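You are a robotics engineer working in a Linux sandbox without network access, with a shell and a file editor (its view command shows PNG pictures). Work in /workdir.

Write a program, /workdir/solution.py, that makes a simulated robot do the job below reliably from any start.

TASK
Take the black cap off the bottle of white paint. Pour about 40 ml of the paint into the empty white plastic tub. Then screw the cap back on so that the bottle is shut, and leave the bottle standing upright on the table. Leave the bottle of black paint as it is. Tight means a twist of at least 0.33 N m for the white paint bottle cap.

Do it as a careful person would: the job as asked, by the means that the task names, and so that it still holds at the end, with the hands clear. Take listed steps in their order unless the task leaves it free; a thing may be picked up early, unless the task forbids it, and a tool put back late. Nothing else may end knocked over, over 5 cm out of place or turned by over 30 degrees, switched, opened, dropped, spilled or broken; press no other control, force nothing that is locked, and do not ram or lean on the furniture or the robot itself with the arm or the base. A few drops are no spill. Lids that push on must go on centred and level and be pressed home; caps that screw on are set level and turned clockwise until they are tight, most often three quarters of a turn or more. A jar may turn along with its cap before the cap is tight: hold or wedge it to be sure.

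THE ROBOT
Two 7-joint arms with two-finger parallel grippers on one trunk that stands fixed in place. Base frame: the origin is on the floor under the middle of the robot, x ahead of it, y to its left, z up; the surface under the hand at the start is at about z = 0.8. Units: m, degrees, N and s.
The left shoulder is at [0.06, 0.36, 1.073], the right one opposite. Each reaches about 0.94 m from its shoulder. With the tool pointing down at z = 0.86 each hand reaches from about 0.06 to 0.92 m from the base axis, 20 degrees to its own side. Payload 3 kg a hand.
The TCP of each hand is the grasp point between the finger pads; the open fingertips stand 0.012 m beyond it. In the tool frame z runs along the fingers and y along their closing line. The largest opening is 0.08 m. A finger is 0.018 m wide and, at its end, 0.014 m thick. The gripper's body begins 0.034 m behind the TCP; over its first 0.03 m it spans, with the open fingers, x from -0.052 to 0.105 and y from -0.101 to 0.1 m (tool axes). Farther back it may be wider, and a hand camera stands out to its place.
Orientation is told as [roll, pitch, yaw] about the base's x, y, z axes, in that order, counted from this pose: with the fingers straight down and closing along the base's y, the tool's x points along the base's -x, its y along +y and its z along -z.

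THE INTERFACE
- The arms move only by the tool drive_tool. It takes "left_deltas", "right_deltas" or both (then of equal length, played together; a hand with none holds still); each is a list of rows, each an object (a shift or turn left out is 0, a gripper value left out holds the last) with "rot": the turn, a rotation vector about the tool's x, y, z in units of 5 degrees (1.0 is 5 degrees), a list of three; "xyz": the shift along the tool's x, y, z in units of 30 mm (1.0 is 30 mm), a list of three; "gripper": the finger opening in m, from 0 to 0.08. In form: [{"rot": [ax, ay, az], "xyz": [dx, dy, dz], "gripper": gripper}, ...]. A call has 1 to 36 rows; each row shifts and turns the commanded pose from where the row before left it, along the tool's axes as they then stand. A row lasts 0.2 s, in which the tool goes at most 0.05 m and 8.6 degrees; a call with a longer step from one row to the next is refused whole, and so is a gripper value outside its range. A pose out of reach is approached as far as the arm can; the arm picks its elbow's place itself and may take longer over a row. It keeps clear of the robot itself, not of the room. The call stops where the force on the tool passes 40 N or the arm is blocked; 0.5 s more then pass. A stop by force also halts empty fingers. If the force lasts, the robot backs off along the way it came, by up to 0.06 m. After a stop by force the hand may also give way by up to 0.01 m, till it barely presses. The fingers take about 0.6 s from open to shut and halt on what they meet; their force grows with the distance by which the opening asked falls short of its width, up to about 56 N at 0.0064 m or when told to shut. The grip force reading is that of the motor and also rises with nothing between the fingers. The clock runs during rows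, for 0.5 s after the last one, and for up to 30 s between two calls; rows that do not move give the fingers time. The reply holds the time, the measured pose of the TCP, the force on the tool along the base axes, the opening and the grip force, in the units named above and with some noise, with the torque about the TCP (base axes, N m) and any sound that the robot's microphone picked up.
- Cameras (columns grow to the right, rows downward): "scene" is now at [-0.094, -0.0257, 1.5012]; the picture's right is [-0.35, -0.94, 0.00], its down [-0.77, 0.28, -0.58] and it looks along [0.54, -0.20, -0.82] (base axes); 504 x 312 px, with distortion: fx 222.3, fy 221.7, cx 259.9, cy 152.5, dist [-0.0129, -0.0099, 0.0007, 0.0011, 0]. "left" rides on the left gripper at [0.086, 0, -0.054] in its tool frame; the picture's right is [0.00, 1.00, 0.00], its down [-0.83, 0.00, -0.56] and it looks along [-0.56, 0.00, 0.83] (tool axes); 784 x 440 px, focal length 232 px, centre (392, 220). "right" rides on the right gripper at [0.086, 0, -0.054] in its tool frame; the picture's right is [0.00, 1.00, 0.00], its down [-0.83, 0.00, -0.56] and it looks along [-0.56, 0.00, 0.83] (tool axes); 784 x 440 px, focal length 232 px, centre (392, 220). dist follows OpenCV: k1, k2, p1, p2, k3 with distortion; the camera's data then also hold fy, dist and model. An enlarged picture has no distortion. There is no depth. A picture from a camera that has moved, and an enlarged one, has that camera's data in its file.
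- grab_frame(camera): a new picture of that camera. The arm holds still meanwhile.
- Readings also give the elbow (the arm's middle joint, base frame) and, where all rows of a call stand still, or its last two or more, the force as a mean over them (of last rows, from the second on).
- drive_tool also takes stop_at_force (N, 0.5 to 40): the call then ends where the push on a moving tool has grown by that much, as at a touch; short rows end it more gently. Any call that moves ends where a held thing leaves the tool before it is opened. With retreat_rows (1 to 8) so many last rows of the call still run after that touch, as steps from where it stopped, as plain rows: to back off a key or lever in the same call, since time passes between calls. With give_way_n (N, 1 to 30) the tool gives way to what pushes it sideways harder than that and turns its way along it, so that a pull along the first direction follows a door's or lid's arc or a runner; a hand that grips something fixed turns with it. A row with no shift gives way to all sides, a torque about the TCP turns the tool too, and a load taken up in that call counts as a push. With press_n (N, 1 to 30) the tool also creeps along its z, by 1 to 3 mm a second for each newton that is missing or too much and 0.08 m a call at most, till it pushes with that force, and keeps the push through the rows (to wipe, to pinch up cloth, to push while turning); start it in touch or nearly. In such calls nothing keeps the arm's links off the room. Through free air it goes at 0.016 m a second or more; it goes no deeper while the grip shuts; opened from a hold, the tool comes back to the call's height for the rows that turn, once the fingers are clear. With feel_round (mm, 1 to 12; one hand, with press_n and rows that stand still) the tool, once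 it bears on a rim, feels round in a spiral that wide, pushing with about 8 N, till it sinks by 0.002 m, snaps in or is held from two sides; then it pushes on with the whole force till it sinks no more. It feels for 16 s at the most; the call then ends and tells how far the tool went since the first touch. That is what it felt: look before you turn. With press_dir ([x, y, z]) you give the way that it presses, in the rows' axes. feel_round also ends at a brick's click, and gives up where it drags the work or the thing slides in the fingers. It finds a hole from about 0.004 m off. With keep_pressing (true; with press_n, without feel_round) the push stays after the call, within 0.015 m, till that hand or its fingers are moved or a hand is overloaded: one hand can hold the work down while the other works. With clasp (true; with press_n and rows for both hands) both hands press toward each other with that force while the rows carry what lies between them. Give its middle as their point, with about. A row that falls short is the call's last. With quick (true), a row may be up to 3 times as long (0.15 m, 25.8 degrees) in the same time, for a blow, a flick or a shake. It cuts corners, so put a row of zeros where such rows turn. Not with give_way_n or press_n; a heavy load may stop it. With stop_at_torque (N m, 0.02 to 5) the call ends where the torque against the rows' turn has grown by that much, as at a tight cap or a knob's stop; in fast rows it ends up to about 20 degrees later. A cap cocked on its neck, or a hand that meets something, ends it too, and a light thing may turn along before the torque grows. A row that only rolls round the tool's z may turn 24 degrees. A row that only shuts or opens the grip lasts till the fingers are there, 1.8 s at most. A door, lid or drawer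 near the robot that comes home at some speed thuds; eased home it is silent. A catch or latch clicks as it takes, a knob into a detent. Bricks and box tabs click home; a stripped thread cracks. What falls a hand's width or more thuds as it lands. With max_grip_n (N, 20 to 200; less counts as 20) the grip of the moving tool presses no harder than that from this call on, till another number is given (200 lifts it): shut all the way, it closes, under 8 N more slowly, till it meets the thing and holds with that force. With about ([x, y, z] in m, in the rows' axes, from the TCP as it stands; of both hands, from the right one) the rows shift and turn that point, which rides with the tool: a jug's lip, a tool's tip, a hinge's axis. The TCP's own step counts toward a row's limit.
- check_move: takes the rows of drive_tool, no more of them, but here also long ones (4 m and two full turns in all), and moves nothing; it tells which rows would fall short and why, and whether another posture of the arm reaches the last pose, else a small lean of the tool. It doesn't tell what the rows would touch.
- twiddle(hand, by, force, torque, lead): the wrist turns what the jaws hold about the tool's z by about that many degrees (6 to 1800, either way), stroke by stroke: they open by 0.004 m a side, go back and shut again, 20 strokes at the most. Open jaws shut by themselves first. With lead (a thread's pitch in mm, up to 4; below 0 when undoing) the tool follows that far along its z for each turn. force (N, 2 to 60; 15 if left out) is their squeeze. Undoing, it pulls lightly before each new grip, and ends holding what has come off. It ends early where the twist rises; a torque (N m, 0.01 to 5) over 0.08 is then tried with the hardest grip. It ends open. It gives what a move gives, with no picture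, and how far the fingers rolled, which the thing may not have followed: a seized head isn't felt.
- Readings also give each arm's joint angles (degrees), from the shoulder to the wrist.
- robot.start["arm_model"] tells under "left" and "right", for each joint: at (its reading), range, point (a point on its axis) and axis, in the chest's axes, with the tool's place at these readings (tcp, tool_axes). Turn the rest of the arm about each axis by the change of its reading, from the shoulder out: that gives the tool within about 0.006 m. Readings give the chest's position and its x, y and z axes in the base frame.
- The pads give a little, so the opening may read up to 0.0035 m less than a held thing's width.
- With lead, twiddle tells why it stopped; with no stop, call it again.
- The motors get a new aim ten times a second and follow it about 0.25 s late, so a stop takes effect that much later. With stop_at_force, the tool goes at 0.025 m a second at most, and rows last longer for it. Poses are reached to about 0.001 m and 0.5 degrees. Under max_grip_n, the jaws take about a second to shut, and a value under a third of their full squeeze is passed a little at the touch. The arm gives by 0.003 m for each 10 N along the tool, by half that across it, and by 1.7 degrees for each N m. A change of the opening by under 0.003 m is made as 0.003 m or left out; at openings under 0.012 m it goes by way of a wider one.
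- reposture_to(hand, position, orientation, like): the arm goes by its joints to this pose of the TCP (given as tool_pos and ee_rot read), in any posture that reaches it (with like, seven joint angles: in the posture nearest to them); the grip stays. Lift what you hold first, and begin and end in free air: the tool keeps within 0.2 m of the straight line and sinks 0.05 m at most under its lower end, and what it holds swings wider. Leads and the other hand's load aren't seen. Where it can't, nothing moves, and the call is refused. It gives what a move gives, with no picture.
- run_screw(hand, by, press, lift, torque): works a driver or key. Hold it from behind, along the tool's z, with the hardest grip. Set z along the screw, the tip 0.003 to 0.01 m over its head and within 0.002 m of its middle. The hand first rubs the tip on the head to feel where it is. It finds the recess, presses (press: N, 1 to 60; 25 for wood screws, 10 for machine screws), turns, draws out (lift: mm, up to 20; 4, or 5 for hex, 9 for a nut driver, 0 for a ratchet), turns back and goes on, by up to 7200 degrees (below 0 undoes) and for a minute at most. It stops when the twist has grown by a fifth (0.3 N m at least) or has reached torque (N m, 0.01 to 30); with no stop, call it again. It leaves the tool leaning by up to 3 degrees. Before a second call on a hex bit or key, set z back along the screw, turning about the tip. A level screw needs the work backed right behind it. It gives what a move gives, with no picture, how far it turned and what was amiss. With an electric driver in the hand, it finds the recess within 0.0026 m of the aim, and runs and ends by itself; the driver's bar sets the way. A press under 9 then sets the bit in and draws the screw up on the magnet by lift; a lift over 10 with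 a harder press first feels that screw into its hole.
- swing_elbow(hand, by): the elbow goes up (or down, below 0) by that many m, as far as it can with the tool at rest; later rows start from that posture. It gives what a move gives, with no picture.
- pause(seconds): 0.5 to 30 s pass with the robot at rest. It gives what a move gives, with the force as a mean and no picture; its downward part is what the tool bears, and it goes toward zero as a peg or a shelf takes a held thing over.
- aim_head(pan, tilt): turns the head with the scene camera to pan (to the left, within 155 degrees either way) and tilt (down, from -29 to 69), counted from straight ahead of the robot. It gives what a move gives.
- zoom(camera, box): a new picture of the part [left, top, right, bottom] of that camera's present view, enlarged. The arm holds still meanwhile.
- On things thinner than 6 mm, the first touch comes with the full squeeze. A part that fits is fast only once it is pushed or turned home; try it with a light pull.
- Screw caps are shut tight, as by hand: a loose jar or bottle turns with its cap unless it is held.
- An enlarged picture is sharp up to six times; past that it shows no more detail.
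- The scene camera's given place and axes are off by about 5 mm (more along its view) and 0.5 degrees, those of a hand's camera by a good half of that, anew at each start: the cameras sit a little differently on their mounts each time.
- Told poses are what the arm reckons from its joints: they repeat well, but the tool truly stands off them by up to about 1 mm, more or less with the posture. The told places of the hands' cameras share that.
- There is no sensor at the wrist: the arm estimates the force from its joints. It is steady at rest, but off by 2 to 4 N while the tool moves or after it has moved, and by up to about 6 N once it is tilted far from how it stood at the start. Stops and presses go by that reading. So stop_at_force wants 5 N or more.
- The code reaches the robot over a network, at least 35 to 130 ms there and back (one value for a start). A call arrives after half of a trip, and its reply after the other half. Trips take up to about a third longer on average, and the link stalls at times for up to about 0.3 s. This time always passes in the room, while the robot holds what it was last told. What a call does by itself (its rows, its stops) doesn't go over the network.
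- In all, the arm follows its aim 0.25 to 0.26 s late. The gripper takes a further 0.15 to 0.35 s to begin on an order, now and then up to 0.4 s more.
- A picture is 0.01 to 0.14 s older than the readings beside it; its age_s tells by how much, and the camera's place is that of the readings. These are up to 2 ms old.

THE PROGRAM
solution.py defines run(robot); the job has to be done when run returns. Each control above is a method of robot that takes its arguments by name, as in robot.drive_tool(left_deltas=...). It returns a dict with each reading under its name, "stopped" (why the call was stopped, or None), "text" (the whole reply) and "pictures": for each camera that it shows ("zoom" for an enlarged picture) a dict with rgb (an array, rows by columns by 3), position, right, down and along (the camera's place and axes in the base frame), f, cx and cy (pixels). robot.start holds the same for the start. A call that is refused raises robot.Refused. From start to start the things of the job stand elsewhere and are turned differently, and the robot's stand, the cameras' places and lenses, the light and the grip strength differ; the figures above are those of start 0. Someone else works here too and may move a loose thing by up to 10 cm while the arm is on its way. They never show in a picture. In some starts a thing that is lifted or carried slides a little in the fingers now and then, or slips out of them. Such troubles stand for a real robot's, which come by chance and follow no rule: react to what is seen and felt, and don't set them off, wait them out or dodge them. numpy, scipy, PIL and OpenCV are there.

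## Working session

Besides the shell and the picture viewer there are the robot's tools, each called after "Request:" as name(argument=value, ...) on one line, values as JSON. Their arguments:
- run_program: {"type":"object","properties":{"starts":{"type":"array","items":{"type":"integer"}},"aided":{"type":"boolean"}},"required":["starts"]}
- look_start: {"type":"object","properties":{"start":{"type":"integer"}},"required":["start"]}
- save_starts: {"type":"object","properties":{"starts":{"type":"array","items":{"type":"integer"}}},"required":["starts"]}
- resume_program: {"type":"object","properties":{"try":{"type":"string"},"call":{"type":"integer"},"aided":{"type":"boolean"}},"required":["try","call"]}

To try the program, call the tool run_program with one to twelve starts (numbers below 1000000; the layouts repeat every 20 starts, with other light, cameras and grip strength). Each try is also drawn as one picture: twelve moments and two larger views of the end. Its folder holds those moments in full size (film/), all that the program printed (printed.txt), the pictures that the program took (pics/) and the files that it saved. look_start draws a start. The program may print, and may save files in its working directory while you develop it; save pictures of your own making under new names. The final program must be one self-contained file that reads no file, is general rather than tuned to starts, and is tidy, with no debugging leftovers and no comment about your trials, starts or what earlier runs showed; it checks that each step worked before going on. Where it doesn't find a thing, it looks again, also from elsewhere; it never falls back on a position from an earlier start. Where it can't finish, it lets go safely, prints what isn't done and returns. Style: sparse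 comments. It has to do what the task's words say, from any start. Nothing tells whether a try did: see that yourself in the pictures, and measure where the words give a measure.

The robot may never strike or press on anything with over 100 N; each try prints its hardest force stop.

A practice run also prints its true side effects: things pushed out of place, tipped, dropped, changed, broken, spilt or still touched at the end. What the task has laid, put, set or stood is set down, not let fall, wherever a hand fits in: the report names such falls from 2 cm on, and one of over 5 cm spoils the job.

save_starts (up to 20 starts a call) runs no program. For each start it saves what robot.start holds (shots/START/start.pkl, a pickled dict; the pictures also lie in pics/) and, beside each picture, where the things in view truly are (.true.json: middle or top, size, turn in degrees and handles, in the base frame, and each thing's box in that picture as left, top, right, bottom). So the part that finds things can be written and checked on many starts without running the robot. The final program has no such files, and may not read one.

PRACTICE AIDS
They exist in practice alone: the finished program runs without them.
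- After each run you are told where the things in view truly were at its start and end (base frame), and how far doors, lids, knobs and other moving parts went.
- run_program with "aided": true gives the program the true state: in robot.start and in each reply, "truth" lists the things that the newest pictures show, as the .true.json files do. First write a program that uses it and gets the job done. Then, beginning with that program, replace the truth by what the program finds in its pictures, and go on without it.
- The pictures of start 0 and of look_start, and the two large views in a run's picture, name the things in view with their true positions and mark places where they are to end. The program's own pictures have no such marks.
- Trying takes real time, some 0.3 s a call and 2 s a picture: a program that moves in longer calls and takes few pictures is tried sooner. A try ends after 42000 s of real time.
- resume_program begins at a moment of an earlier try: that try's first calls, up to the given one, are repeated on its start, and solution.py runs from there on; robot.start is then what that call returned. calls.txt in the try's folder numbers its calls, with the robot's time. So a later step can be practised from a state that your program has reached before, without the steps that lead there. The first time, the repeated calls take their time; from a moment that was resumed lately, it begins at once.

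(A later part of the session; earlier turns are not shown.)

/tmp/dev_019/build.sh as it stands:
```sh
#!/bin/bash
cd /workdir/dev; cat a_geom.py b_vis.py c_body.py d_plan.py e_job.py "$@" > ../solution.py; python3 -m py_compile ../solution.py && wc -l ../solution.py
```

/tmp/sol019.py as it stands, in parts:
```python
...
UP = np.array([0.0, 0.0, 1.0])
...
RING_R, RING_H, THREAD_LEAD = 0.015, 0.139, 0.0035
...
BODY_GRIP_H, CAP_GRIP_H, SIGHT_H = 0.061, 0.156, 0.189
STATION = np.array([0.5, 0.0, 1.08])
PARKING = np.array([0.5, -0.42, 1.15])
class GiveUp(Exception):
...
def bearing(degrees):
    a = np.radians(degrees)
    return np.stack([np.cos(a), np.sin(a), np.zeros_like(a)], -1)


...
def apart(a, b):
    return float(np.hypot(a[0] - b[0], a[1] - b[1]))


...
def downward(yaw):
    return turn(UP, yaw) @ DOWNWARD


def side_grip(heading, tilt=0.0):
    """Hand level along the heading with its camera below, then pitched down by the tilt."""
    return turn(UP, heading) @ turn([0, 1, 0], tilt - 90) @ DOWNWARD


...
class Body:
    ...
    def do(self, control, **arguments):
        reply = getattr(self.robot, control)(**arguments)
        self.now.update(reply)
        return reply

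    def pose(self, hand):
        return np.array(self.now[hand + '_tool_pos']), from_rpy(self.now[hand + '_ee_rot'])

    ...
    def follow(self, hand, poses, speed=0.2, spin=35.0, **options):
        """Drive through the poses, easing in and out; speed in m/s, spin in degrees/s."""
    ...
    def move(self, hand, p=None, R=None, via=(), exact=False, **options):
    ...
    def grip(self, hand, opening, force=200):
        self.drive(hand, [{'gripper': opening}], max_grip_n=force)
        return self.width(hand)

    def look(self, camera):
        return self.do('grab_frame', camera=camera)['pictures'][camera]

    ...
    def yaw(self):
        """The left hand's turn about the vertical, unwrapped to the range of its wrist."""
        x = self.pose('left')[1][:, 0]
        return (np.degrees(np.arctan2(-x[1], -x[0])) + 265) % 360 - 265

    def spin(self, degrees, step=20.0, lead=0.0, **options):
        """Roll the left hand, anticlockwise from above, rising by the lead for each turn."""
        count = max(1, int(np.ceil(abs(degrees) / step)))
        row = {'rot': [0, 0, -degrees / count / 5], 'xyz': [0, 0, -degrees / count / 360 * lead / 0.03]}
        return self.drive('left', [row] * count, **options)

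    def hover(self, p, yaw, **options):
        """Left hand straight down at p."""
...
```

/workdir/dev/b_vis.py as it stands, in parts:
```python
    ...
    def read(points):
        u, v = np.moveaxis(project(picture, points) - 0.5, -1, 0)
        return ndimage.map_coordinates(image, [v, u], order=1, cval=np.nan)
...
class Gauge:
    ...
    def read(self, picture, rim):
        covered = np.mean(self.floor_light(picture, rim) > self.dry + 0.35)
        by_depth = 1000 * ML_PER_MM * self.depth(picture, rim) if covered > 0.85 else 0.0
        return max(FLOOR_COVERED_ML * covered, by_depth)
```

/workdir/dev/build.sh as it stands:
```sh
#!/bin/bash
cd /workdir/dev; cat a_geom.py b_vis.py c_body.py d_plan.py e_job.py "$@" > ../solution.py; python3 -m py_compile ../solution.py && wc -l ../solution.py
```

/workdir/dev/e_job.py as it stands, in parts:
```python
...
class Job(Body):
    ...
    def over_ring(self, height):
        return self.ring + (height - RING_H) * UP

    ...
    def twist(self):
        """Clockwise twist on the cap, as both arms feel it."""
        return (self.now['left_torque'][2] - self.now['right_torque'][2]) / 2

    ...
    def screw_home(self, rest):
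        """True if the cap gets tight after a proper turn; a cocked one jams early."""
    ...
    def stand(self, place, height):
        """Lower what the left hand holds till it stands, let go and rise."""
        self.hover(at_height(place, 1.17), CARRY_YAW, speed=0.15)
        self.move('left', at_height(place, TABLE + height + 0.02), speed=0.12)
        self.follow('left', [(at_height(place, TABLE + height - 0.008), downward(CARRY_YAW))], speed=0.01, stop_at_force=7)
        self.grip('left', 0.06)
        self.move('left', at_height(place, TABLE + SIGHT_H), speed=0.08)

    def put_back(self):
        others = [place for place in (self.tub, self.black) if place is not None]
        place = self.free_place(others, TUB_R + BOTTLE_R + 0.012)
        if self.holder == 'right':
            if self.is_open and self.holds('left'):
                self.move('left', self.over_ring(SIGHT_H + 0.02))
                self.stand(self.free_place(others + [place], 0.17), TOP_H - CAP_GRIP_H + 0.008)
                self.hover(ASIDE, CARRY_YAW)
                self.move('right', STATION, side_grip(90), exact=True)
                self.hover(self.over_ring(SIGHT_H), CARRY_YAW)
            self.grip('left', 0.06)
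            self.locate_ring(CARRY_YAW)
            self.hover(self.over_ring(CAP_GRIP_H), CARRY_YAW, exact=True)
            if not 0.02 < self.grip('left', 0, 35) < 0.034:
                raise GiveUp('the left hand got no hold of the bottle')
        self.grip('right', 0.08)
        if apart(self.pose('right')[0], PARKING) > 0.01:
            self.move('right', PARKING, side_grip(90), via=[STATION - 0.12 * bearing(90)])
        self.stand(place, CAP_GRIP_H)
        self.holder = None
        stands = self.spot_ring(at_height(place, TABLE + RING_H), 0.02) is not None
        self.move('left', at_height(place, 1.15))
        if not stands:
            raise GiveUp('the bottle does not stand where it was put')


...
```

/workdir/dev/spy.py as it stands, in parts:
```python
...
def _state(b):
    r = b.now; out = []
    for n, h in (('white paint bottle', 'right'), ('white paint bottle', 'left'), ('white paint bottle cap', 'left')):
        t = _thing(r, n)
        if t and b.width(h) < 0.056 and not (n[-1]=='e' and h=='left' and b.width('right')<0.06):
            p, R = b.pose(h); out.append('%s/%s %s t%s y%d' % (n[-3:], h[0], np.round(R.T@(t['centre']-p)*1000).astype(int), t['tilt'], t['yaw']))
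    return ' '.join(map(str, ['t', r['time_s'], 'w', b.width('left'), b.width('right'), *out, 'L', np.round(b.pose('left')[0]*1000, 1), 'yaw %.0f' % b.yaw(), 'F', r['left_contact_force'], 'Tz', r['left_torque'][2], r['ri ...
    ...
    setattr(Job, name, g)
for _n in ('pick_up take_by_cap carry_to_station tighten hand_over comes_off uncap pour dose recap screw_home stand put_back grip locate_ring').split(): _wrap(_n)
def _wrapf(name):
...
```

View /workdir/runs/024_start123/film.png

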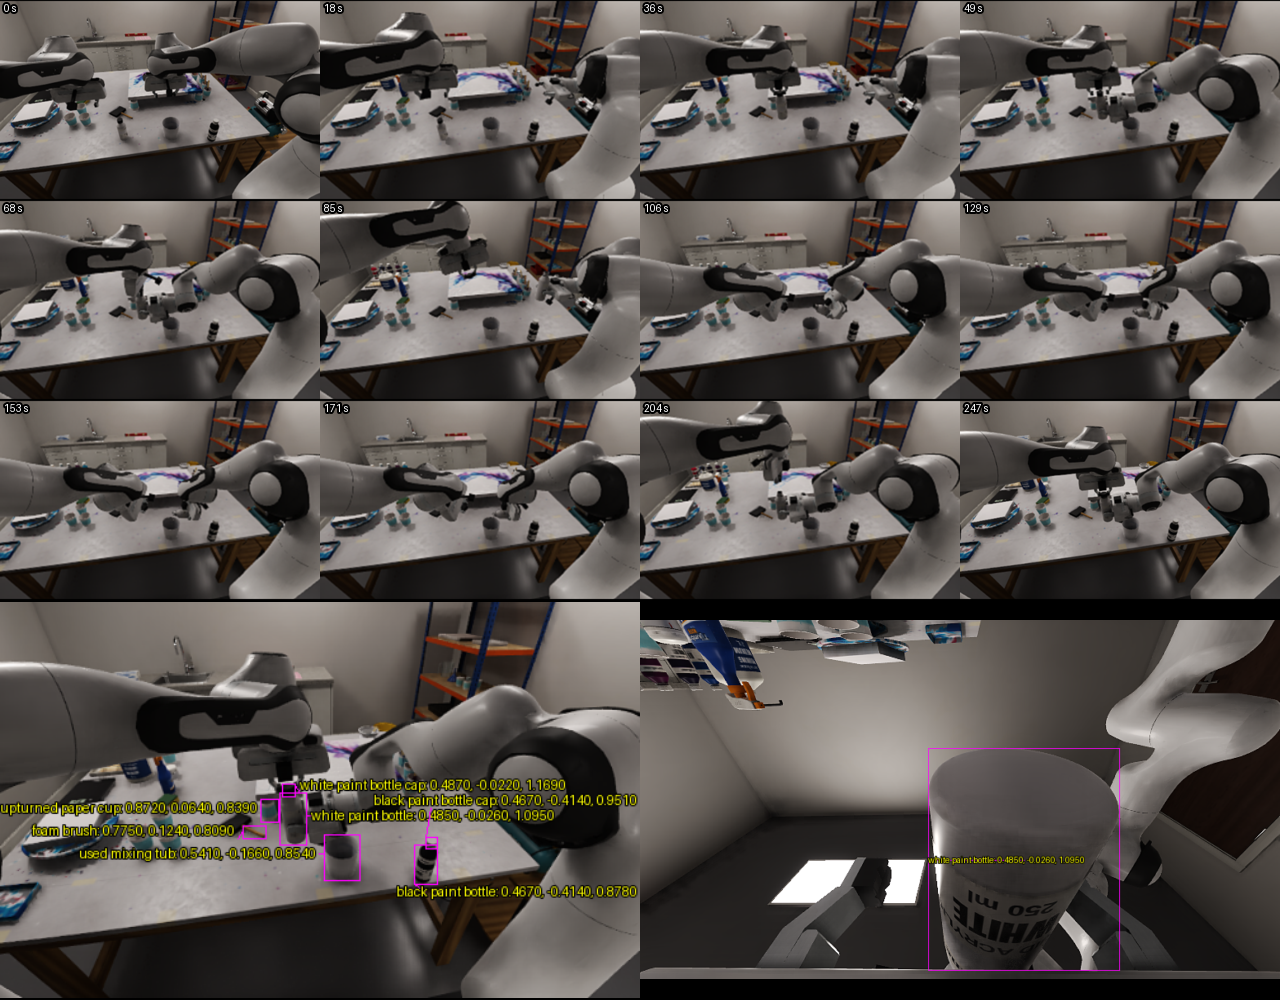

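```bash
cd /workdir; for d in runs/019_* runs/024_*; do echo "${d: -7} $(grep -E '^(hand_over|dose|recap)' $d/log.txt | sed -E 's/.* w [0-9.]+ ([0-9.]+) tle\/r (\[[^]]*\]) (t[0-9]+) (y-?[0-9]+).*/\1 \2 \4;/' | tr '\n' ' ') | $(grep -E '^grip \(right 0.08' $d/log.txt | sed -E 's/.* (tle.*) cap.* F /\1 F /')"; done; grep -E "^grip \(right|^hand_over|^uncap" runs/024_start123/log.txt | cut -c1-220;  grep measure runs/024_start123/log.txt | sed -E 's/rim \([^)]*\)//' | cut -c1-150
```

```text
tart107 0.0489 [-18   0  -1] y139; 0.0484 [-18   0   0] y96; 0.0484 [-17   0   0] y134;  | tle/l [-1  2 78] t1 y134 F [0.0, 0.0, 0.7] Tz -0.06 -0.61 
tart110 0.0485 [-17   0   0] y-17; 0.0485 [-17   0  -1] y-28; 0.0485 [-17   0  -1] y-18;  | tle/l [ 1 -2 79] t1 y-17 F [0.8, 1.0, 0.5] Tz 0.14 0.18 
tart111 0.0493 [-18   0   0] y-176; 0.049 [-17   0   0] y-177; 0.049 [-18   0   0] y-180;  | tle/l [-1  0 79] t0 y-178 F [0.2, 1.4, 0.0] Tz -0.07 -0.45 
tart112 0.0488 [-16   0   1] y-142; 0.0484 [-17  -1   0] y-142; 0.0484 [-16   0   1] y-137;  | tle/l [ 0 -1 79] t0 y-136 F [1.6, 0.5, 0.5] Tz -0.05 -0.02 
tart113 0.0488 [-17  -1   1] y-23; 0.0482 [-16   0   1] y-75; 0.0482 [-16   0   0] y-19;  | tle/l [ 1  0 79] t0 y-19 F [-0.3, 1.1, 2.9] Tz -0.15 -0.05 
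tart114 0.0497 [-17   0   1] y-27; 0.0494 [-17   0   1] y-22; 0.0494 [-17   0   1] y-28;  | tle/l [-1  0 79] t0 y-27 F [-0.1, 0.0, 0.3] Tz 0.05 0.56 
tart115 0.0497 [-17   0   0] y88; 0.0493 [-18   0   3] y52; 0.0486 [-14   0   1] y76;  | tle/l [-10   0  77] t8 y77 F [-2.5, 0.1, 0.2] Tz -0.02 0.1 
tart116 0.049 [-18   1   0] y-70; 0.0487 [-18   0  -1] y-67; 0.0485 [-18   0   0] y-77;  | tle/l [ 0  1 78] t0 y-76 F [1.1, -0.1, 2.9] Tz -0.12 0.34 
tart117 0.0487 [-18   1   0] y78; 0.0485 [-18   0   1] y72; 0.0485 [-17   0   0] y74;  | tle/l [-1  1 78] t0 y74 F [0.2, -1.1, 0.8] Tz -0.03 -0.71 
tart118 0.0492 [-17   0   0] y-177; 0.0492 [-17   0   0] y-178; 0.0488 [-17   0   1] y-174;  | tle/l [ 0  0 79] t0 y-172 F [-1.5, -0.7, 0.1] Tz 0.17 0.01 
tart119 0.0493 [-17   0  -1] y-6; 0.0487 [-17   0   0] y-9; 0.0484 [-17   0   0] y-15;  | tle/l [ 1  1 79] t1 y-16 F [-0.1, -0.1, 1.5] Tz 0.03 0.21 
tart120 0.0484 [-16   1  -1] y-103; 0.0484 [-17   0   0] y-107; 0.0484 [-17   1   0] y-106;  | tle/l [ 0  2 79] t1 y-105 F [0.6, -0.1, 0.1] Tz 0.09 0.03 
tart121 0.0492 [-17   0   0] y113; 0.0488 [-17   0  -1] y118; 0.0488 [-17   0  -1] y110;  | tle/l [ 0 -1 79] t0 y110 F [1.2, 0.1, 0.2] Tz 0.01 -0.05 
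tart122 0.0487 [-17   0   0] y-21; 0.0487 [-16   0   0] y-17; 0.0487 [-17  -1   1] y-22;  | tle/l [-1  0 78] t0 y-21 F [-1.3, 0.2, 0.1] Tz -0.02 0.19 
tart123 0.0492 [-17  -1  -1] y5; 0.0506 [-16  -1  -2] y8; 0.05 [-17  -1   0] y11;  | tle/l [-3  1 78] t3 y11 F [-14.8, 0.6, 0.7] Tz -0.08 0.36 
tart125 0.0483 [-18   0   1] y-45; 0.0483 [-18   0   1] y-39; 0.0483 [-17   0   1] y-47;  | tle/l [ 0  2 79] t1 y-46 F [-0.6, 1.6, -1.5] Tz 0.15 0.07 
tart129 0.0485 [-18  -1   0] y-48; 0.0483 [-17   0   1] y-40; 0.0483 [-18   0   0] y-47;  | tle/l [ 0 -1 80] t1 y-46 F [-0.3, -1.1, 1.5] Tz -0.05 0.42 
tart131 0.0488 [-17   0   0] y-176; 0.0488 [-17   0   1] y-177; 0.0488 [-17   0   1] y-176;  | tle/l [ 0  0 80] t1 y-177 F [-0.2, -2.4, 0.5] Tz 0.02 0.17 
tart139 0.0493 [-18   1   1] y-6; 0.0486 [-18   0   2] y-7; 0.0483 [-18   0   2] y-16;  | tle/l [ 0 -1 79] t0 y-15 F [0.1, -0.7, -0.4] Tz 0.02 -0.09 
grip (right 0 45) -> 0.05 | t 46.7 w 0.0298 0.05 tle/r [-17  -1  -1] t1 y5 cap/l [-1  0  4] t1 y5 L [ 499.7    0.  1175.4] yaw -180 F [0.6, -0.6, -4.2] Tz 0.09 -0.02 
grip (right 0) -> 0.0492 | t 48.0 w 0.0298 0.0492 tle/r [-17  -1  -1] t1 y5 cap/l [0 0 4] t1 y5 L [ 499.8    0.3 1175.4] yaw -180 F [1.2, -0.8, -3.4] Tz 0.09 -0.02 
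hand_over () -> None | t 48.0 w 0.0298 0.0492 tle/r [-17  -1  -1] t1 y5 cap/l [0 0 4] t1 y5 L [ 499.8    0.3 1175.4] yaw -180 F [1.2, -0.8, -3.4] Tz 0.09 -0.02 
uncap () -> None | t 71.2 w 0.0293 0.049 tle/r [-18  -1  -1] t1 y8 cap/l [0 0 5] t1 y-56 L [ 500.3    0.2 1218.5] yaw 70 F [0.6, 0.6, -1.2] Tz 0.09 0.26 
grip (right 0.08) -> 0.079 | t 245.9 w 0.0296 0.079 tle/l [-3  1 78] t3 y11 cap/l [-1  1  5] t2 y28 L [ 497.    -1.1 1172.8] yaw -180 F [-14.8, 0.6, 0.7] Tz -0.08 0.36 
   measure call 68 ml 0.0 tilt 50.0 model 251  floor 4.8 z 0.985 t 100.5 w 0.0292 0.0504 tle/r [-16   0  -2] t50 y6 cap/l [0 0 6] t33 y-66
   measure call 71 ml 0.0 tilt 54.8 model 247  floor 4.8 z 0.982 t 105.8 w 0.0292 0.0504 tle/r [-17  -1  -2] t55 y6 cap/l [1 0 6] t33 y-66
   measure call 74 ml 0.0 tilt 60.1 model 240  floor 4.8 z 0.979 t 109.8 w 0.0292 0.0504 tle/r [-16   0  -2] t60 y5 cap/l [0 0 6] t33 y-66
   measure call 77 ml 0.0 tilt 64.8 model 232  floor 4.8 z 0.975 t 113.7 w 0.0292 0.0505 tle/r [-16  -1  -2] t65 y4 cap/l [0 0 6] t33 y-66
   measure call 80 ml 0.0 tilt 68.5 model 222  floor 4.8 z 0.972 t 117.5 w 0.0292 0.0505 tle/r [-16  -1  -2] t68 y4 cap/l [0 0 6] t33 y-66
   measure call 83 ml 0.0 tilt 70.7 model 214  floor 4.8 z 0.970 t 121.4 w 0.0292 0.0505 tle/r [-17   0  -2] t71 y3 cap/l [0 0 6] t33 y-66
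   measure call 86 ml 0.0 tilt 72.8 model 205  floor 4.8 z 0.969 t 125.3 w 0.0292 0.0505 tle/r [-16  -1  -2] t73 y3 cap/l [0 0 6] t33 y-66
   measure call 89 ml 0.0 tilt 74.2 model 198  floor 4.8 z 0.967 t 129.2 w 0.0292 0.0505 tle/r [-16  -1  -2] t74 y3 cap/l [0 0 6] t33 y-66
   measure call 92 ml 8.6 tilt 75.5 model 190  floor 4.8 z 0.965 t 133.1 w 0.0292 0.0506 tle/r [-16  -1  -2] t76 y2 cap/l [0 0 6] t33 y-66
   measure call 95 ml 14.4 tilt 76.1 model 186  floor 4.8 z 0.966 t 135.6 w 0.0292 0.0506 tle/r [-16  -1  -1] t76 y2 cap/l [0 0 6] t33 y-66
   measure call 98 ml 19.4 tilt 76.1 model 186  floor 4.8 z 0.965 t 138.2 w 0.0292 0.0506 tle/r [-16  -1  -1] t76 y2 cap/l [0 0 6] t33 y-66
   measure call 101 ml 19.3 tilt 76.6 model 182  floor 4.8 z 0.965 t 140.8 w 0.0292 0.0506 tle/r [-16  -1  -1] t77 y2 cap/l [0 0 6] t33 y-66
   measure call 104 ml 19.4 tilt 77.1 model 178  floor 4.8 z 0.965 t 143.6 w 0.0292 0.0506 tle/r [-16  -1  -1] t77 y2 cap/l [0 0 6] t33 y-66
   measure call 107 ml 23.5 tilt 77.6 model 173  floor 4.8 z 0.964 t 146.2 w 0.0292 0.0506 tle/r [-16  -1  -1] t78 y2 cap/l [0 0 6] t33 y-66
   measure call 110 ml 25.4 tilt 77.6 model 173  floor 4.8 z 0.964 t 148.8 w 0.0292 0.0506 tle/r [-16  -1  -2] t78 y2 cap/l [0 0 6] t33 y-66
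   measure call 113 ml 26.1 tilt 78.1 model 169  floor 4.8 z 0.964 t 151.5 w 0.0292 0.0506 tle/r [-16  -1  -2] t78 y2 cap/l [0 0 6] t33 y-66
   measure call 116 ml 26.9 tilt 78.1 model 169  floor 4.8 z 0.963 t 154.0 w 0.0292 0.0506 tle/r [-16  -1  -2] t78 y2 cap/l [0 0 6] t33 y-66
   measure call 119 ml 26.9 tilt 78.7 model 163  floor 4.8 z 0.963 t 156.6 w 0.0292 0.0506 tle/r [-16  -1  -2] t79 y2 cap/l [0 0 6] t33 y-66
   measure call 122 ml 26.9 tilt 79.2 model 158  floor 4.8 z 0.963 t 159.3 w 0.0292 0.0506 tle/r [-16  -1  -2] t79 y2 cap/l [0 0 6] t33 y-66
   measure call 125 ml 30.0 tilt 79.2 model 158  floor 4.8 z 0.962 t 162.0 w 0.0292 0.0506 tle/r [-17  -1  -2] t79 y2 cap/l [0 0 6] t33 y-66
   measure call 128 ml 28.9 tilt 79.7 model 154  floor 4.8 z 0.962 t 164.7 w 0.0292 0.0506 tle/r [-16  -1  -2] t80 y2 cap/l [0 0 6] t33 y-66
   measure call 131 ml 30.0 tilt 79.7 model 154  floor 4.8 z 0.962 t 167.2 w 0.0292 0.0506 tle/r [-16  -1  -2] t80 y2 cap/l [0 0 6] t33 y-66
   measure call 134 ml 30.5 tilt 80.2 model 149  floor 4.8 z 0.961 t 169.9 w 0.0292 0.0506 tle/r [-17  -1  -2] t80 y2 cap/l [0 0 6] t33 y-66
   measure call 137 ml 31.1 tilt 80.2 model 149  floor 4.8 z 0.961 t 172.6 w 0.0292 0.0506 tle/r [-17  -1  -1] t80 y2 cap/l [0 0 6] t33 y-66
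   measure call 140 ml 35.4 tilt 80.7 model 144  floor 4.8 z 0.961 t 175.2 w 0.0292 0.0506 tle/r [-17  -1  -1] t81 y2 cap/l [0 0 6] t33 y-66
   measure call 143 ml 34.3 tilt 80.7 model 144  floor 4.8 z 0.960 t 177.8 w 0.0292 0.0506 tle/r [-16  -1  -1] t81 y2 cap/l [0 0 6] t33 y-66
   measure call 146 ml 39.2 tilt 81.3 model 138  floor 4.8 z 0.960 t 180.5 w 0.0292 0.0506 tle/r [-16   0  -2] t81 y2 cap/l [0 0 6] t33 y-66
   measure call 149 ml 38.7 tilt 75.5 model 190  floor 4.8 z 0.966 t 185.3 w 0.0292 0.0506 tle/r [-17  -1  -2] t75 y2 cap/l [0 0 6] t33 y-66
put_back RAISED GiveUp('the right hand did not get where it should (stopped in row 4 (right hand): the force on the tool passed its limit at 60 N (the
```

```bash
cd /workdir; cat > dev/x2.py <<'E'


def run(robot):
    job = Job(robot)
    def st(tag):
        print(tag, _state(job), 'RF', job.now['right_contact_force'], job.now['right_grasp_force'], 'R', np.round(job.pose('right')[0] * 1000, 1))
    st('start')
    for w in (0.047, 0.05, 0.053, 0.056, 0.06, 0.065, 0.07):
        job.grip('right', w); st(w)
    job.do('pause', seconds=3); st('pause')
    for a in (-10, -10, 20, 10, 10, -20):
        job.spin(a, 5); st('spin %d' % a)
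    job.grip('right', 0.08); st('open')
    job.look('right')
E
dev/build.sh spy.py x2.py
```

```text
851 ../solution.py
```

Request:
resume_program(try="runs/024_start123", call=186, aided=true)

```text
start 123: the program ran to its end; ended at 267 s after 16 calls; force stops 0; side effects: white bottle/cap is still touched; picture: runs/025_start123/film.png
truly, at the start (base frame, m): white paint bottle middle [0.57, 0.134, 0.878], turned 5.0 degrees; used mixing tub middle [0.541, -0.166, 0.854], turned -50.0 degrees; black paint bottle middle [0.467, -0.414, 0.878], turned -164.0 degrees; white paint bottle cap middle [0.57, 0.134, 0.951], turned 5.0 degrees; black paint bottle cap middle [0.467, -0.414, 0.951], turned -164.0 degrees
truly, at the end (base frame, m): white paint bottle middle [0.499, 0.0, 1.095], turned 11.0 degrees; used mixing tub middle [0.541, -0.166, 0.854], turned -50.0 degrees; black paint bottle middle [0.467, -0.414, 0.878], turned -164.0 degrees; white paint bottle cap middle [0.502, 0.001, 1.168], turned 29.0 degrees; foam brush middle [0.775, 0.124, 0.809], turned -130.0 degrees; black paint bottle cap middle [0.467, -0.414, 0.951], turned -164.0 degrees; upturned paper cup middle [0.872, 0.064, 0.839], turned 87.0 degrees
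0.0296 0.0529 tle/r [-16   1   0] t1 y12 cap/l [-1  1  5] t1 y29 L [ 501.9    0.6 1172.6] yaw -180 F [-2.7, 1.5, -1.7] Tz -0.03 0.19  RF [3.3, -0.7, -0.7] 0.2 R [ 500.5   -0.2 1077.9]
0.056 t 249.9 w 0.0296 0.0557 tle/r [-16   1   0] t1 y12 cap/l [-1  1  5] t1 y29 L [ 501.7    0.5 1172.6] yaw -180 F [-2.6, 1.4, -1.1] Tz 0.03 0.22  RF [5.0, 0.3, -0.7] 0.0 R [ 501.2   -0.2 1077.7]
0.06 t 251.0 w 0.0296 0.0593 cap/l [-1  0  5] t1 y29 L [ 500.7    0.1 1172.7] yaw -180 F [-5.1, 1.2, -0.6] Tz 0.02 0.2  RF [6.5, -0.4, -1.2] 0.1 R [ 501.7   -0.5 1077.6]
0.065 t 253.1 w 0.0296 0.0643 tle/l [-3  1 78] t2 y12 cap/l [-1  1  5] t2 y29 L [ 501.1    0.7 1172.3] yaw -180 F [-2.7, 0.8, 0.4] Tz -0.03 0.11  RF [5.6, 0.0, 0.7] 0.1 R [ 503.8   -0.3 1077.1]
0.07 t 254.3 w 0.0296 0.0697 tle/l [-3  1 78] t2 y11 cap/l [-1  0  5] t2 y29 L [ 499.9   -0.1 1172.2] yaw -180 F [-6.5, 0.5, 0.0] Tz -0.01 0.15  RF [9.4, 1.1, 0.6] 0.1 R [ 504.8   -1.1 1077. ]
pause t 257.9 w 0.0296 0.0697 tle/l [-4  1 78] t2 y11 cap/l [-1  0  5] t2 y29 L [ 500.    -0.  1172.2] yaw -180 F [-6.5, 0.6, 0.0] Tz -0.02 0.12  RF [9.3, 1.1, 0.7] 0.1 R [ 504.7   -1.  1077. ]
spin -10 t 259.1 w 0.0296 0.0703 tle/l [-3  1 79] t2 y2 cap/l [-1  1  5] t2 y19 L [ 502.3    1.3 1172.6] yaw -190 F [0.4, -0.4, -0.5] Tz -0.01 0.17  RF [2.0, 0.5, -0.1] 0.0 R [ 502.1   -0.7 1077.2]
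spin -10 t 260.1 w 0.0296 0.0703 tle/l [-3  0 79] t2 y-8 cap/l [-1  1  5] t2 y9 L [ 502.3    1.2 1172.5] yaw -200 F [0.6, 1.9, 0.6] Tz -0.03 0.21  RF [2.3, 0.6, -0.4] 0.0 R [ 502.3   -0.6 1077.1]
spin 20 t 261.5 w 0.0296 0.0703 tle/l [-3  0 78] t2 y11 cap/l [0 0 5] t2 y28 L [ 502.3    1.3 1171.7] yaw -180 F [0.9, 0.4, -0.7] Tz 0.02 0.21  RF [2.3, 0.6, -0.4] 0.0 R [ 502.3   -0.5 1077.1]
spin 10 t 263.2 w 0.0296 0.0703 tle/l [-3  0 79] t2 y22 cap/l [-1  1  5] t2 y39 L [ 502.2    1.  1173.7] yaw -170 F [0.5, -0.3, -0.6] Tz -0.05 0.25  RF [2.6, 0.6, -0.4] 0.1 R [ 502.3   -0.6 1077.1]
spin 10 t 264.2 w 0.0296 0.0703 tle/l [-4  0 78] t2 y32 cap/l [-1  0  5] t2 y49 L [ 502.6    1.1 1173.4] yaw -160 F [-1.9, -1.2, -0.7] Tz 0.01 0.26  RF [2.6, 0.5, -0.4] 0.2 R [ 502.3   -0.5 1077.1]
spin -20 t 265.6 w 0.0296 0.0703 tle/l [-3  0 78] t2 y11 cap/l [0 0 5] t2 y29 L [ 502.5    1.1 1173.3] yaw -180 F [-0.6, -0.7, 0.4] Tz 0.04 0.27  RF [2.5, 0.5, -0.4] 0.1 R [ 502.3   -0.5 1077.1]
open t 266.8 w 0.0296 0.08 tle/l [-4  1 78] t2 y11 cap/l [0 0 5] t2 y29 L [ 502.5    1.  1173.3] yaw -180 F [-0.6, -0.7, 0.4] Tz 0.04 0.26  RF [2.5, 0.5, -0.4] 0.1 R [ 502.3   -0.6 1077.1]
```

```bash
cd /workdir; python3 - <<'E'
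s=open('dev/e_job.py').read()
s=s.replace('''    def put_back(self):''','''    def withdraw_right(self):
        """A pad may cling to the bottle; a small turn of the bottle frees it."""
        for _ in range(3):
            for opening in (0.058, 0.067):
                self.grip('right', opening)
                self.spin(-12, 4)
                self.spin(12, 4)
            self.grip('right', 0.08)
            if not self.follow('right', [(STATION - 0.045 * bearing(90), side_grip(90))], speed=0.025, stop_at_force=8):
                self.holder = 'left'
                return self.move('right', PARKING, via=[STATION - 0.12 * bearing(90)])
            self.move('right', STATION, speed=0.03)
        raise GiveUp('the bottle clings to the right hand')

    def put_back(self):''')
s=s.replace('''        self.grip('right', 0.08)
        if apart(self.pose('right')[0], PARKING) > 0.01:
            self.move('right', PARKING, side_grip(90), via=[STATION - 0.12 * bearing(90)])
        self.stand(place, CAP_GRIP_H)''','''        if apart(self.pose('right')[0], PARKING) > 0.01:
            self.withdraw_right()
        self.stand(place, CAP_GRIP_H)''')
open('dev/e_job.py','w').write(s)
s=open('dev/spy.py').read()
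s=s.replace("stand put_back grip","stand put_back withdraw_right grip")
open('dev/spy.py','w').write(s)
E
cat > dev/x2.py <<'E'


def run(robot):
    job = Job(robot)
    job.ring = np.array([0.5018, 0.0005, 1.1578])
    job.home = np.array([0.57, 0.134, 0.939])
    job.holder = 'right'
    job.hover(job.over_ring(CAP_GRIP_H + 0.02), 110 - 90, exact=True)
    rest = job.twist()
    job.follow('left', [(job.over_ring(CAP_GRIP_H - 0.004), downward(20))], speed=0.008, stop_at_force=6)
    print(job.screw_home(rest), job.yaw())
    job.put_back()
E
dev/build.sh spy.py x2.py; sed -n 160,168p runs/024_start123/calls.txt
```

```text
862 ../solution.py
160 204.9 s zoom
161 207.4 s drive_tool
162 208.2 s drive_tool
163 208.3 s zoom
164 209.2 s drive_tool
165 209.9 s drive_tool
166 210.7 s drive_tool
167 214.3 s drive_tool
168 222.1 s drive_tool
```

Request:
resume_program(try="runs/024_start123", call=164, aided=true)

```text
start 123: the program crashed; ended at 240 s after 17 calls; force stops 0; side effects: white bottle is still touched; picture: runs/026_start123/film.png
truly, at the start (base frame, m): white paint bottle middle [0.57, 0.134, 0.878], turned 5.0 degrees; used mixing tub middle [0.541, -0.166, 0.854], turned -50.0 degrees; black paint bottle middle [0.467, -0.414, 0.878], turned -164.0 degrees; white paint bottle cap middle [0.57, 0.134, 0.951], turned 5.0 degrees; black paint bottle cap middle [0.467, -0.414, 0.951], turned -164.0 degrees
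truly, at the end (base frame, m): white paint bottle middle [0.501, 0.0, 1.095], turned 13.0 degrees; used mixing tub middle [0.541, -0.166, 0.854], turned -50.0 degrees; black paint bottle middle [0.467, -0.414, 0.878], turned -164.0 degrees; white paint bottle cap middle [0.501, 0.0, 1.169], turned -13.0 degrees; foam brush middle [0.775, 0.124, 0.809], turned -130.0 degrees; black paint bottle cap middle [0.467, -0.414, 0.951], turned -164.0 degrees; upturned paper cup middle [0.872, 0.064, 0.839], turned 87.0 degrees
True -244.90000000000003
Traceback (most recent call last):
  File "solution.py", line 862, in run
    job.put_back()
    ~~~~~~~~~~~~^^
  File "solution.py", line 814, in g
    try: r = f(self, *a, **k)
             ~^^^^^^^^^^^^^^^
  File "solution.py", line 756, in put_back
    self.locate_ring(CARRY_YAW)
    ~~~~~~~~~~~~~~~~^^^^^^^^^^^
  File "solution.py", line 814, in g
    try: r = f(self, *a, **k)
             ~^^^^^^^^^^^^^^^
  File "solution.py", line 514, in locate_ring
    seen = self.sight(self.ring, yaw)
  File "solution.py", line 506, in sight
    seen.append(self.spot_ring(guess, 0.02))
                ~~~~~~~~~~~~~~^^^^^^^^^^^^^
  File "solution.py", line 498, in spot_ring
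    ring, contrast = fit_ring(self.zoom(guess, RING_R + reach + 0.005), guess, reach)
                              ~~~~~~~~~^^^^^^^^^^^^^^^^^^^^^^^^^^^^^^^
  File "solution.py", line 365, in zoom
    lens = self.robot.start['pictures']['left']
           ~~~~~~~~~~~~~~~~~~~~~~~~~~~~^^^^^^^^
KeyError: 'left'
```

```bash
cd /workdir; cat > dev/x2.py <<'E'


def run(robot):
    job = Job(robot)
    robot.start.setdefault('pictures', {})['left'] = job.look('left')
    job.ring = job.pose('left')[0] - (CAP_GRIP_H - RING_H) * UP
    job.home = np.array([0.6, 0.15, 0.939])
    job.holder = 'left'
    job.put_back()
E
dev/build.sh spy.py x2.py; grep -n -E "^grip \(left 0 35|^grip \(right 0.08" runs/019_start115/log.txt | cut -c1-60; awk '$2>265 && $2<269' runs/019_start115/calls.txt
```

```text
859 ../solution.py
12:grip (left 0 35) -> 0.0301 | t 30.9 w 0.0301 0.0801 tle/l
73:grip (left 0 35) -> 0.0301 | t 267.0 w 0.0301 0.0486 tle/
74:grip (right 0.08) -> 0.0794 | t 268.2 w 0.0301 0.0794 tle
174 267.0 s drive_tool
175 268.2 s drive_tool
```

Request:
resume_program(try="runs/024_start123", call=186, aided=true)

```text
start 123: the program ran to its end; ended at 274 s after 17 calls; force stops 0; side effects: none; picture: runs/027_start123/film.png
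truly, at the start (base frame, m): white paint bottle middle [0.57, 0.134, 0.878], turned 5.0 degrees; used mixing tub middle [0.541, -0.166, 0.854], turned -50.0 degrees; black paint bottle middle [0.467, -0.414, 0.878], turned -164.0 degrees; white paint bottle cap middle [0.57, 0.134, 0.951], turned 5.0 degrees; black paint bottle cap middle [0.467, -0.414, 0.951], turned -164.0 degrees
truly, at the end (base frame, m): white paint bottle middle [0.594, 0.148, 0.878], turned 12.0 degrees; used mixing tub middle [0.541, -0.166, 0.854], turned -50.0 degrees; black paint bottle middle [0.467, -0.414, 0.878], turned -164.0 degrees; white paint bottle cap middle [0.594, 0.148, 0.951], turned 29.0 degrees; black paint bottle cap middle [0.467, -0.414, 0.951], turned -164.0 degrees; foam brush middle [0.775, 0.124, 0.809], turned -130.0 degrees; foam brush head middle [0.835, 0.194, 0.811]; upturned paper cup middle [0.872, 0.064, 0.839], turned 87.0 degrees; empty paper cup middle [0.74, 0.4, 0.839], turned -90.0 degrees
```

```bash
cd /workdir; cut -c1-200 runs/027_start123/log.txt | grep -v truth
```

```text
grip (right 0.058) -> 0.0578 | t 246.0 w 0.0296 0.0578 cap/l [-1  1  5] t1 y29 L [ 500.6    0.5 1172.9] yaw -180 F [-2.3, 0.5, 0.3] Tz -0.01 0.27 
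grip (right 0.067) -> 0.0661 | t 249.4 w 0.0296 0.0661 tle/l [-2  1 78] t1 y11 cap/l [-1  1  5] t1 y29 L [ 499.4   -0.2 1173.1] yaw -180 F [-8.0, 0.0, 0.1] Tz -0.03 0.08 
grip (right 0.08) -> 0.0798 | t 253.0 w 0.0296 0.0798 tle/l [-2  1 78] t1 y11 cap/l [-1  0  5] t1 y29 L [ 502.    1. 1172.] yaw -180 F [-1.3, -0.5, 0.1] Tz 0.05 0.1 
withdraw_right () -> None | t 259.0 w 0.0296 0.0798 tle/l [-2  1 78] t1 y11 cap/l [-1  0  5] t1 y29 L [ 501.9    1.1 1172. ] yaw -180 F [0.4, -0.3, -0.3] Tz 0.09 0.17 
   call 13 drive_tool ['stop_at_force'] t 268.1 w 0.0296 0.0798 tle/l [-2  1 79] t2 y12 cap/l [0 1 5] t2 y29 L [599.3 148.8 956.7] yaw -180 F [0.1, -1.1, 0.3] Tz 0.04 -0.04 stopped in row 14 (left han
grip (left 0.06) -> 0.0596 | t 270.1 w 0.0596 0.0798 L [599.5 149.7 955.7] yaw -180 F [1.0, -0.4, 0.7] Tz 0.04 -0.05 
stand ([600. 150. 939.] 0.156) -> None | t 271.6 w 0.0596 0.0798 L [600.2 150.1 989.2] yaw -180 F [0.5, -0.8, -2.1] Tz -0.19 -0.05 
   fit_ring ({} [600. 150. 939.] 0.02) -> ([595.5 148.5 939. ] 0.9116)
put_back () -> None | t 273.9 w 0.0596 0.0798 L [ 598.9  149.5 1150.5] yaw -180 F [-1.4, 0.3, 0.7] Tz 0.01 -0.1 
```

Request:
resume_program(try="runs/019_start115", call=174, aided=true)

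```text
start 115: the program ran to its end; ended at 295 s after 17 calls; force stops 0; side effects: none; picture: runs/028_start115/film.png
truly, at the start (base frame, m): white paint bottle middle [0.635, 0.183, 0.878], turned 89.0 degrees; used mixing tub middle [0.614, -0.163, 0.854], turned 12.0 degrees; black paint bottle middle [0.619, -0.339, 0.878], turned -81.0 degrees; black paint bottle cap middle [0.619, -0.339, 0.951], turned -81.0 degrees; white paint bottle cap middle [0.635, 0.183, 0.951], turned 89.0 degrees; empty paper cup middle [0.69, 0.4, 0.839], turned -90.0 degrees; empty paper cup middle [0.705, 0.5, 0.839], turned -20.0 degrees
truly, at the end (base frame, m): white paint bottle middle [0.594, 0.148, 0.878], turned 76.0 degrees; used mixing tub middle [0.614, -0.163, 0.854], turned 12.0 degrees; black paint bottle middle [0.619, -0.339, 0.878], turned -81.0 degrees; white paint bottle cap middle [0.594, 0.148, 0.952], turned 114.0 degrees; black paint bottle cap middle [0.619, -0.339, 0.951], turned -81.0 degrees; foam brush middle [0.725, 0.124, 0.809], turned -130.0 degrees; upturned paper cup middle [0.822, 0.064, 0.839], turned 87.0 degrees; foam brush head middle [0.785, 0.194, 0.811]; empty paper cup middle [0.69, 0.4, 0.839], turned -90.0 degrees
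```

```bash
cd /workdir; cut -c1-170 runs/028_start115/log.txt | grep -v truth; for d in runs/024_*; do echo "${d: -3} z=$(grep measure $d/log.txt | tail -1 | sed -E 's/.* z ([0-9.]+).*/\1/') $(grep measure $d/log.txt | awk '$5>0.5{printf "%s:%d ", $7, $5}')"; grep -E "MOVED|RAISED|black_bottle_score|held thing|^tighten" $d/log.txt | cut -c1-170; done; dev/build.sh; sed -n '/^# The job/,$p' solution.py | wc -l
```

```text
grip (right 0.058) -> 0.0584 | t 268.4 w 0.0301 0.0584 cap/l [0 0 5] t2 y114 L [ 502.2    0.8 1167.2] yaw -180 F [-2.5, -1.2, -0.4] Tz 0.06 0.6 
grip (right 0.067) -> 0.0675 | t 271.8 w 0.0301 0.0675 tle/l [-3  0 78] t2 y76 cap/l [0 0 5] t2 y114 L [ 502.4    1.  1167.6] yaw -180 F [0.6, 0.6, 0.4] Tz -0.16 0.51 
grip (right 0.08) -> 0.0794 | t 275.2 w 0.0301 0.0794 tle/l [-3  0 78] t2 y76 cap/l [-1 -1  5] t2 y114 L [ 502.8    1.1 1167.2] yaw -180 F [0.7, -0.2, -0.6] Tz 0.03 0.52 
withdraw_right () -> None | t 281.1 w 0.0301 0.0794 tle/l [-3  0 79] t2 y76 cap/l [-1 -1  5] t2 y114 L [ 502.8    1.  1167.5] yaw -180 F [0.6, -1.0, -0.2] Tz -0.05 0.42 
   call 13 drive_tool ['stop_at_force'] t 289.7 w 0.0301 0.0794 tle/l [-3  1 78] t2 y76 cap/l [-1  0  5] t2 y114 L [599.9 149.5 956.8] yaw -180 F [1.0, -0.6, -1.8] Tz 0.0
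grip (left 0.06) -> 0.0598 | t 290.9 w 0.0598 0.0794 L [599.9 149.5 956.9] yaw -180 F [0.8, -1.0, -0.5] Tz 0.03 0.39 
stand ([600. 150. 939.] 0.156) -> None | t 292.5 w 0.0598 0.0794 L [600.1 150.6 988.4] yaw -180 F [-0.2, 0.0, -1.2] Tz 0.02 0.38 
   fit_ring ({} [600. 150. 939.] 0.02) -> ([591.7 148.6 939. ] 0.9266)
put_back () -> None | t 294.8 w 0.0598 0.0794 L [ 599.1  150.7 1150.2] yaw -180 F [0.1, -0.1, -0.2] Tz -0.02 0.39 
120 z=0.962 80.9:4 81.3:13 81.8:16 81.8:19 82.5:21 82.5:24 82.9:25 82.9:26 83.4:28 83.4:30 84.1:30 84.1:31 84.6:32 84.5:33 85.0:36 85.0:38 79.3:39 
   search (black_bottle_score ({} {} {} {}) ((0.28 -0.62) (0.9 0.2))) -> ([ 580. -344.    0.] 0.9787)
tighten (-0.075) -> 1.06 | t 241.8 w 0.0293 0.0484 tle/r [-17   1   0] t1 y-106 cap/l [-1  0  5] t1 y-76 L [ 501.    -0.7 1173.3] yaw -203 F [0.6, -0.5, -0.2] Tz 1.09 -0.
121 z=1.011 82.2:5 82.7:5 83.6:15 83.6:19 84.1:20 84.6:24 84.6:26 85.2:27 85.2:27 85.7:31 85.7:30 86.2:30 86.2:28 86.7:32 86.7:34 87.2:35 87.5:43 81.6:43 
   search (black_bottle_score ({} {} {} {}) ((0.28 -0.62) (0.9 0.2))) -> ([ 448. -544.    0.] 0.4154)
tighten (0.03) -> 0.64 | t 265.0 w 0.0296 0.0488 tle/r [-17   0  -1] t0 y110 cap/l [1 0 5] t0 y139 L [ 499.3   -0.1 1174.9] yaw -204 F [2.5, -0.5, 0.2] Tz 0.56 -0.78 
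122 z=0.962 80.3:4 80.8:13 81.3:16 81.3:20 81.8:22 81.8:24 82.3:25 82.3:26 82.8:27 83.3:30 83.3:28 83.8:30 83.8:31 84.3:32 84.3:34 84.8:34 84.8:39 79.2:38 
   search (black_bottle_score ({} {} {} {}) ((0.28 -0.62) (0.9 0.2))) -> ([ 632. -292.    0.] 0.9774)
tighten (-0.01) -> 1.095 | t 255.1 w 0.0295 0.0487 tle/r [-17  -1   1] t0 y-22 cap/l [1 0 5] t0 y5 L [ 500.2    0.8 1172. ] yaw -205 F [0.3, -0.6, 0.1] Tz 1.21 -0.96 
123 z=put_back RAISED GiveUp('the right hand did not get where it should (stopped in row 4 (right hand): the force on the tool passed its limit at 60 N (the readings are from after the stop); the commanded pose is now the measured one)') t 247.1 w 0.0298 0.08 tle/l [-7  2 78] t4 y7 cap/l [-4  1  5] t4 y24 L [ 492.2  -20.  1173.1] yaw -181 F [7.2, -4.5, 0.6] Tz 0.14 -0.19 stopped in row 4 (right hand): the force on the tool passed  75.5:8 76.1:14 76.1:19 76.6:19 77.1:19 77.6:23 77.6:25 78.1:26 78.1:26 78.7:26 79.2:26 79.2:30 79.7:28 79.7:30 80.2:30 80.2:31 80.7:35 80.7:34 81.3:39 75.5:38 not:0 
   search (black_bottle_score ({} {} {} {}) ((0.28 -0.62) (0.9 0.2))) -> ([ 468. -408.    0.] 0.9137)
tighten (0.04) -> 0.83 | t 231.6 w 0.0292 0.05 tle/r [-17  -1   0] t0 y11 cap/l [0 1 6] t0 y28 L [ 502.7    0.6 1173.8] yaw -203 F [-0.6, -0.2, -0.4] Tz 0.94 -0.8 
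put_back RAISED GiveUp('the right hand did not get where it should (stopped in row 4 (right hand): the force on the tool passed its limit at 60 N (the readings are from a
125 z=1.012 81.8:3 82.3:5 82.8:13 83.3:17 83.3:19 83.8:19 83.8:24 84.4:26 84.4:27 84.9:27 84.9:27 85.5:27 86.0:31 86.0:33 86.5:36 86.5:35 87.0:38 81.0:39 
   search (black_bottle_score ({} {} {} {}) ((0.28 -0.62) (0.9 0.2))) -> ([ 840. -600.    0.] 0.4213)
tighten (0.125) -> 1.11 | t 254.8 w 0.0293 0.0483 tle/r [-17   0   1] t2 y-47 cap/l [0 0 5] t2 y-24 L [ 500.5    3.1 1172.3] yaw -204 F [0.8, 0.7, -1.5] Tz 1.3 -1.17 
129 z=1.014 79.9:5 80.6:7 81.1:19 81.6:19 81.6:20 82.2:24 82.2:23 82.7:26 82.7:28 83.4:31 83.4:32 83.8:32 83.8:34 84.5:34 84.5:37 85.0:39 79.0:40 
   call 23 drive_tool [] t 32.3 w 0.0124 0.08 tle/l [  4  -4 182] t1 y-48 cap/l [  4  -2 108] t1 y-48 L [ 451.  -116.4 1059.8] yaw -180 F [1.1, -0.5, 1.8] Tz -0.06 0.31 s
carry_to_station () -> False | t 32.3 w 0.0124 0.08 tle/l [  4  -4 182] t1 y-48 cap/l [  4  -2 108] t1 y-48 L [ 451.  -116.4 1059.8] yaw -180 F [1.1, -0.5, 1.8] Tz -0.06 
   search (black_bottle_score ({} {} {} {}) ((0.28 -0.62) (0.9 0.2))) -> ([ 788. -580.    0.] 0.3738)
tighten (-0.245) -> 0.815 | t 280.2 w 0.0292 0.0483 tle/r [-18   0   0] t1 y-47 cap/l [-1  0  5] t1 y-16 L [ 499.7   -2.5 1172.5] yaw -196 F [0.3, -1.2, -0.4] Tz 0.81 -0.
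131 z=1.018 75.5:4 76.4:9 76.9:13 76.9:17 77.6:18 77.6:21 78.0:24 78.0:25 78.5:25 78.7:26 79.2:30 79.1:31 79.6:30 79.8:32 80.3:32 80.3:32 80.7:32 81.4:39 75.1:39 
   search (black_bottle_score ({} {} {} {}) ((0.28 -0.62) (0.9 0.2))) -> ([ 524. -556.    0.] 0.4257)
tighten (-0.08) -> 0.955 | t 222.1 w 0.0292 0.0488 tle/r [-17   0   1] t1 y-176 cap/l [1 0 6] t1 y-148 L [ 499.6    1.3 1175.4] yaw -204 F [3.8, -1.3, 0.2] Tz 0.83 -0.92 
139 z=1.014 79.0:4 79.6:7 80.1:9 80.6:21 81.1:21 81.1:22 81.6:24 82.1:26 82.1:27 82.5:28 83.0:27 83.0:29 83.5:30 83.5:33 84.0:33 84.0:34 84.6:37 84.6:40 78.9:38 
   search (black_bottle_score ({} {} {} {}) ((0.28 -0.62) (0.9 0.2))) -> ([ 832. -528.    0.] 0.404)
tighten (0.085) -> 1.005 | t 241.7 w 0.029 0.0483 tle/r [-18   0   2] t1 y-16 cap/l [0 0 6] t1 y21 L [ 500.4    1.9 1175.1] yaw -210 F [-0.3, -2.3, 0.3] Tz 1.08 -1.1 
785 ../solution.py
318
```

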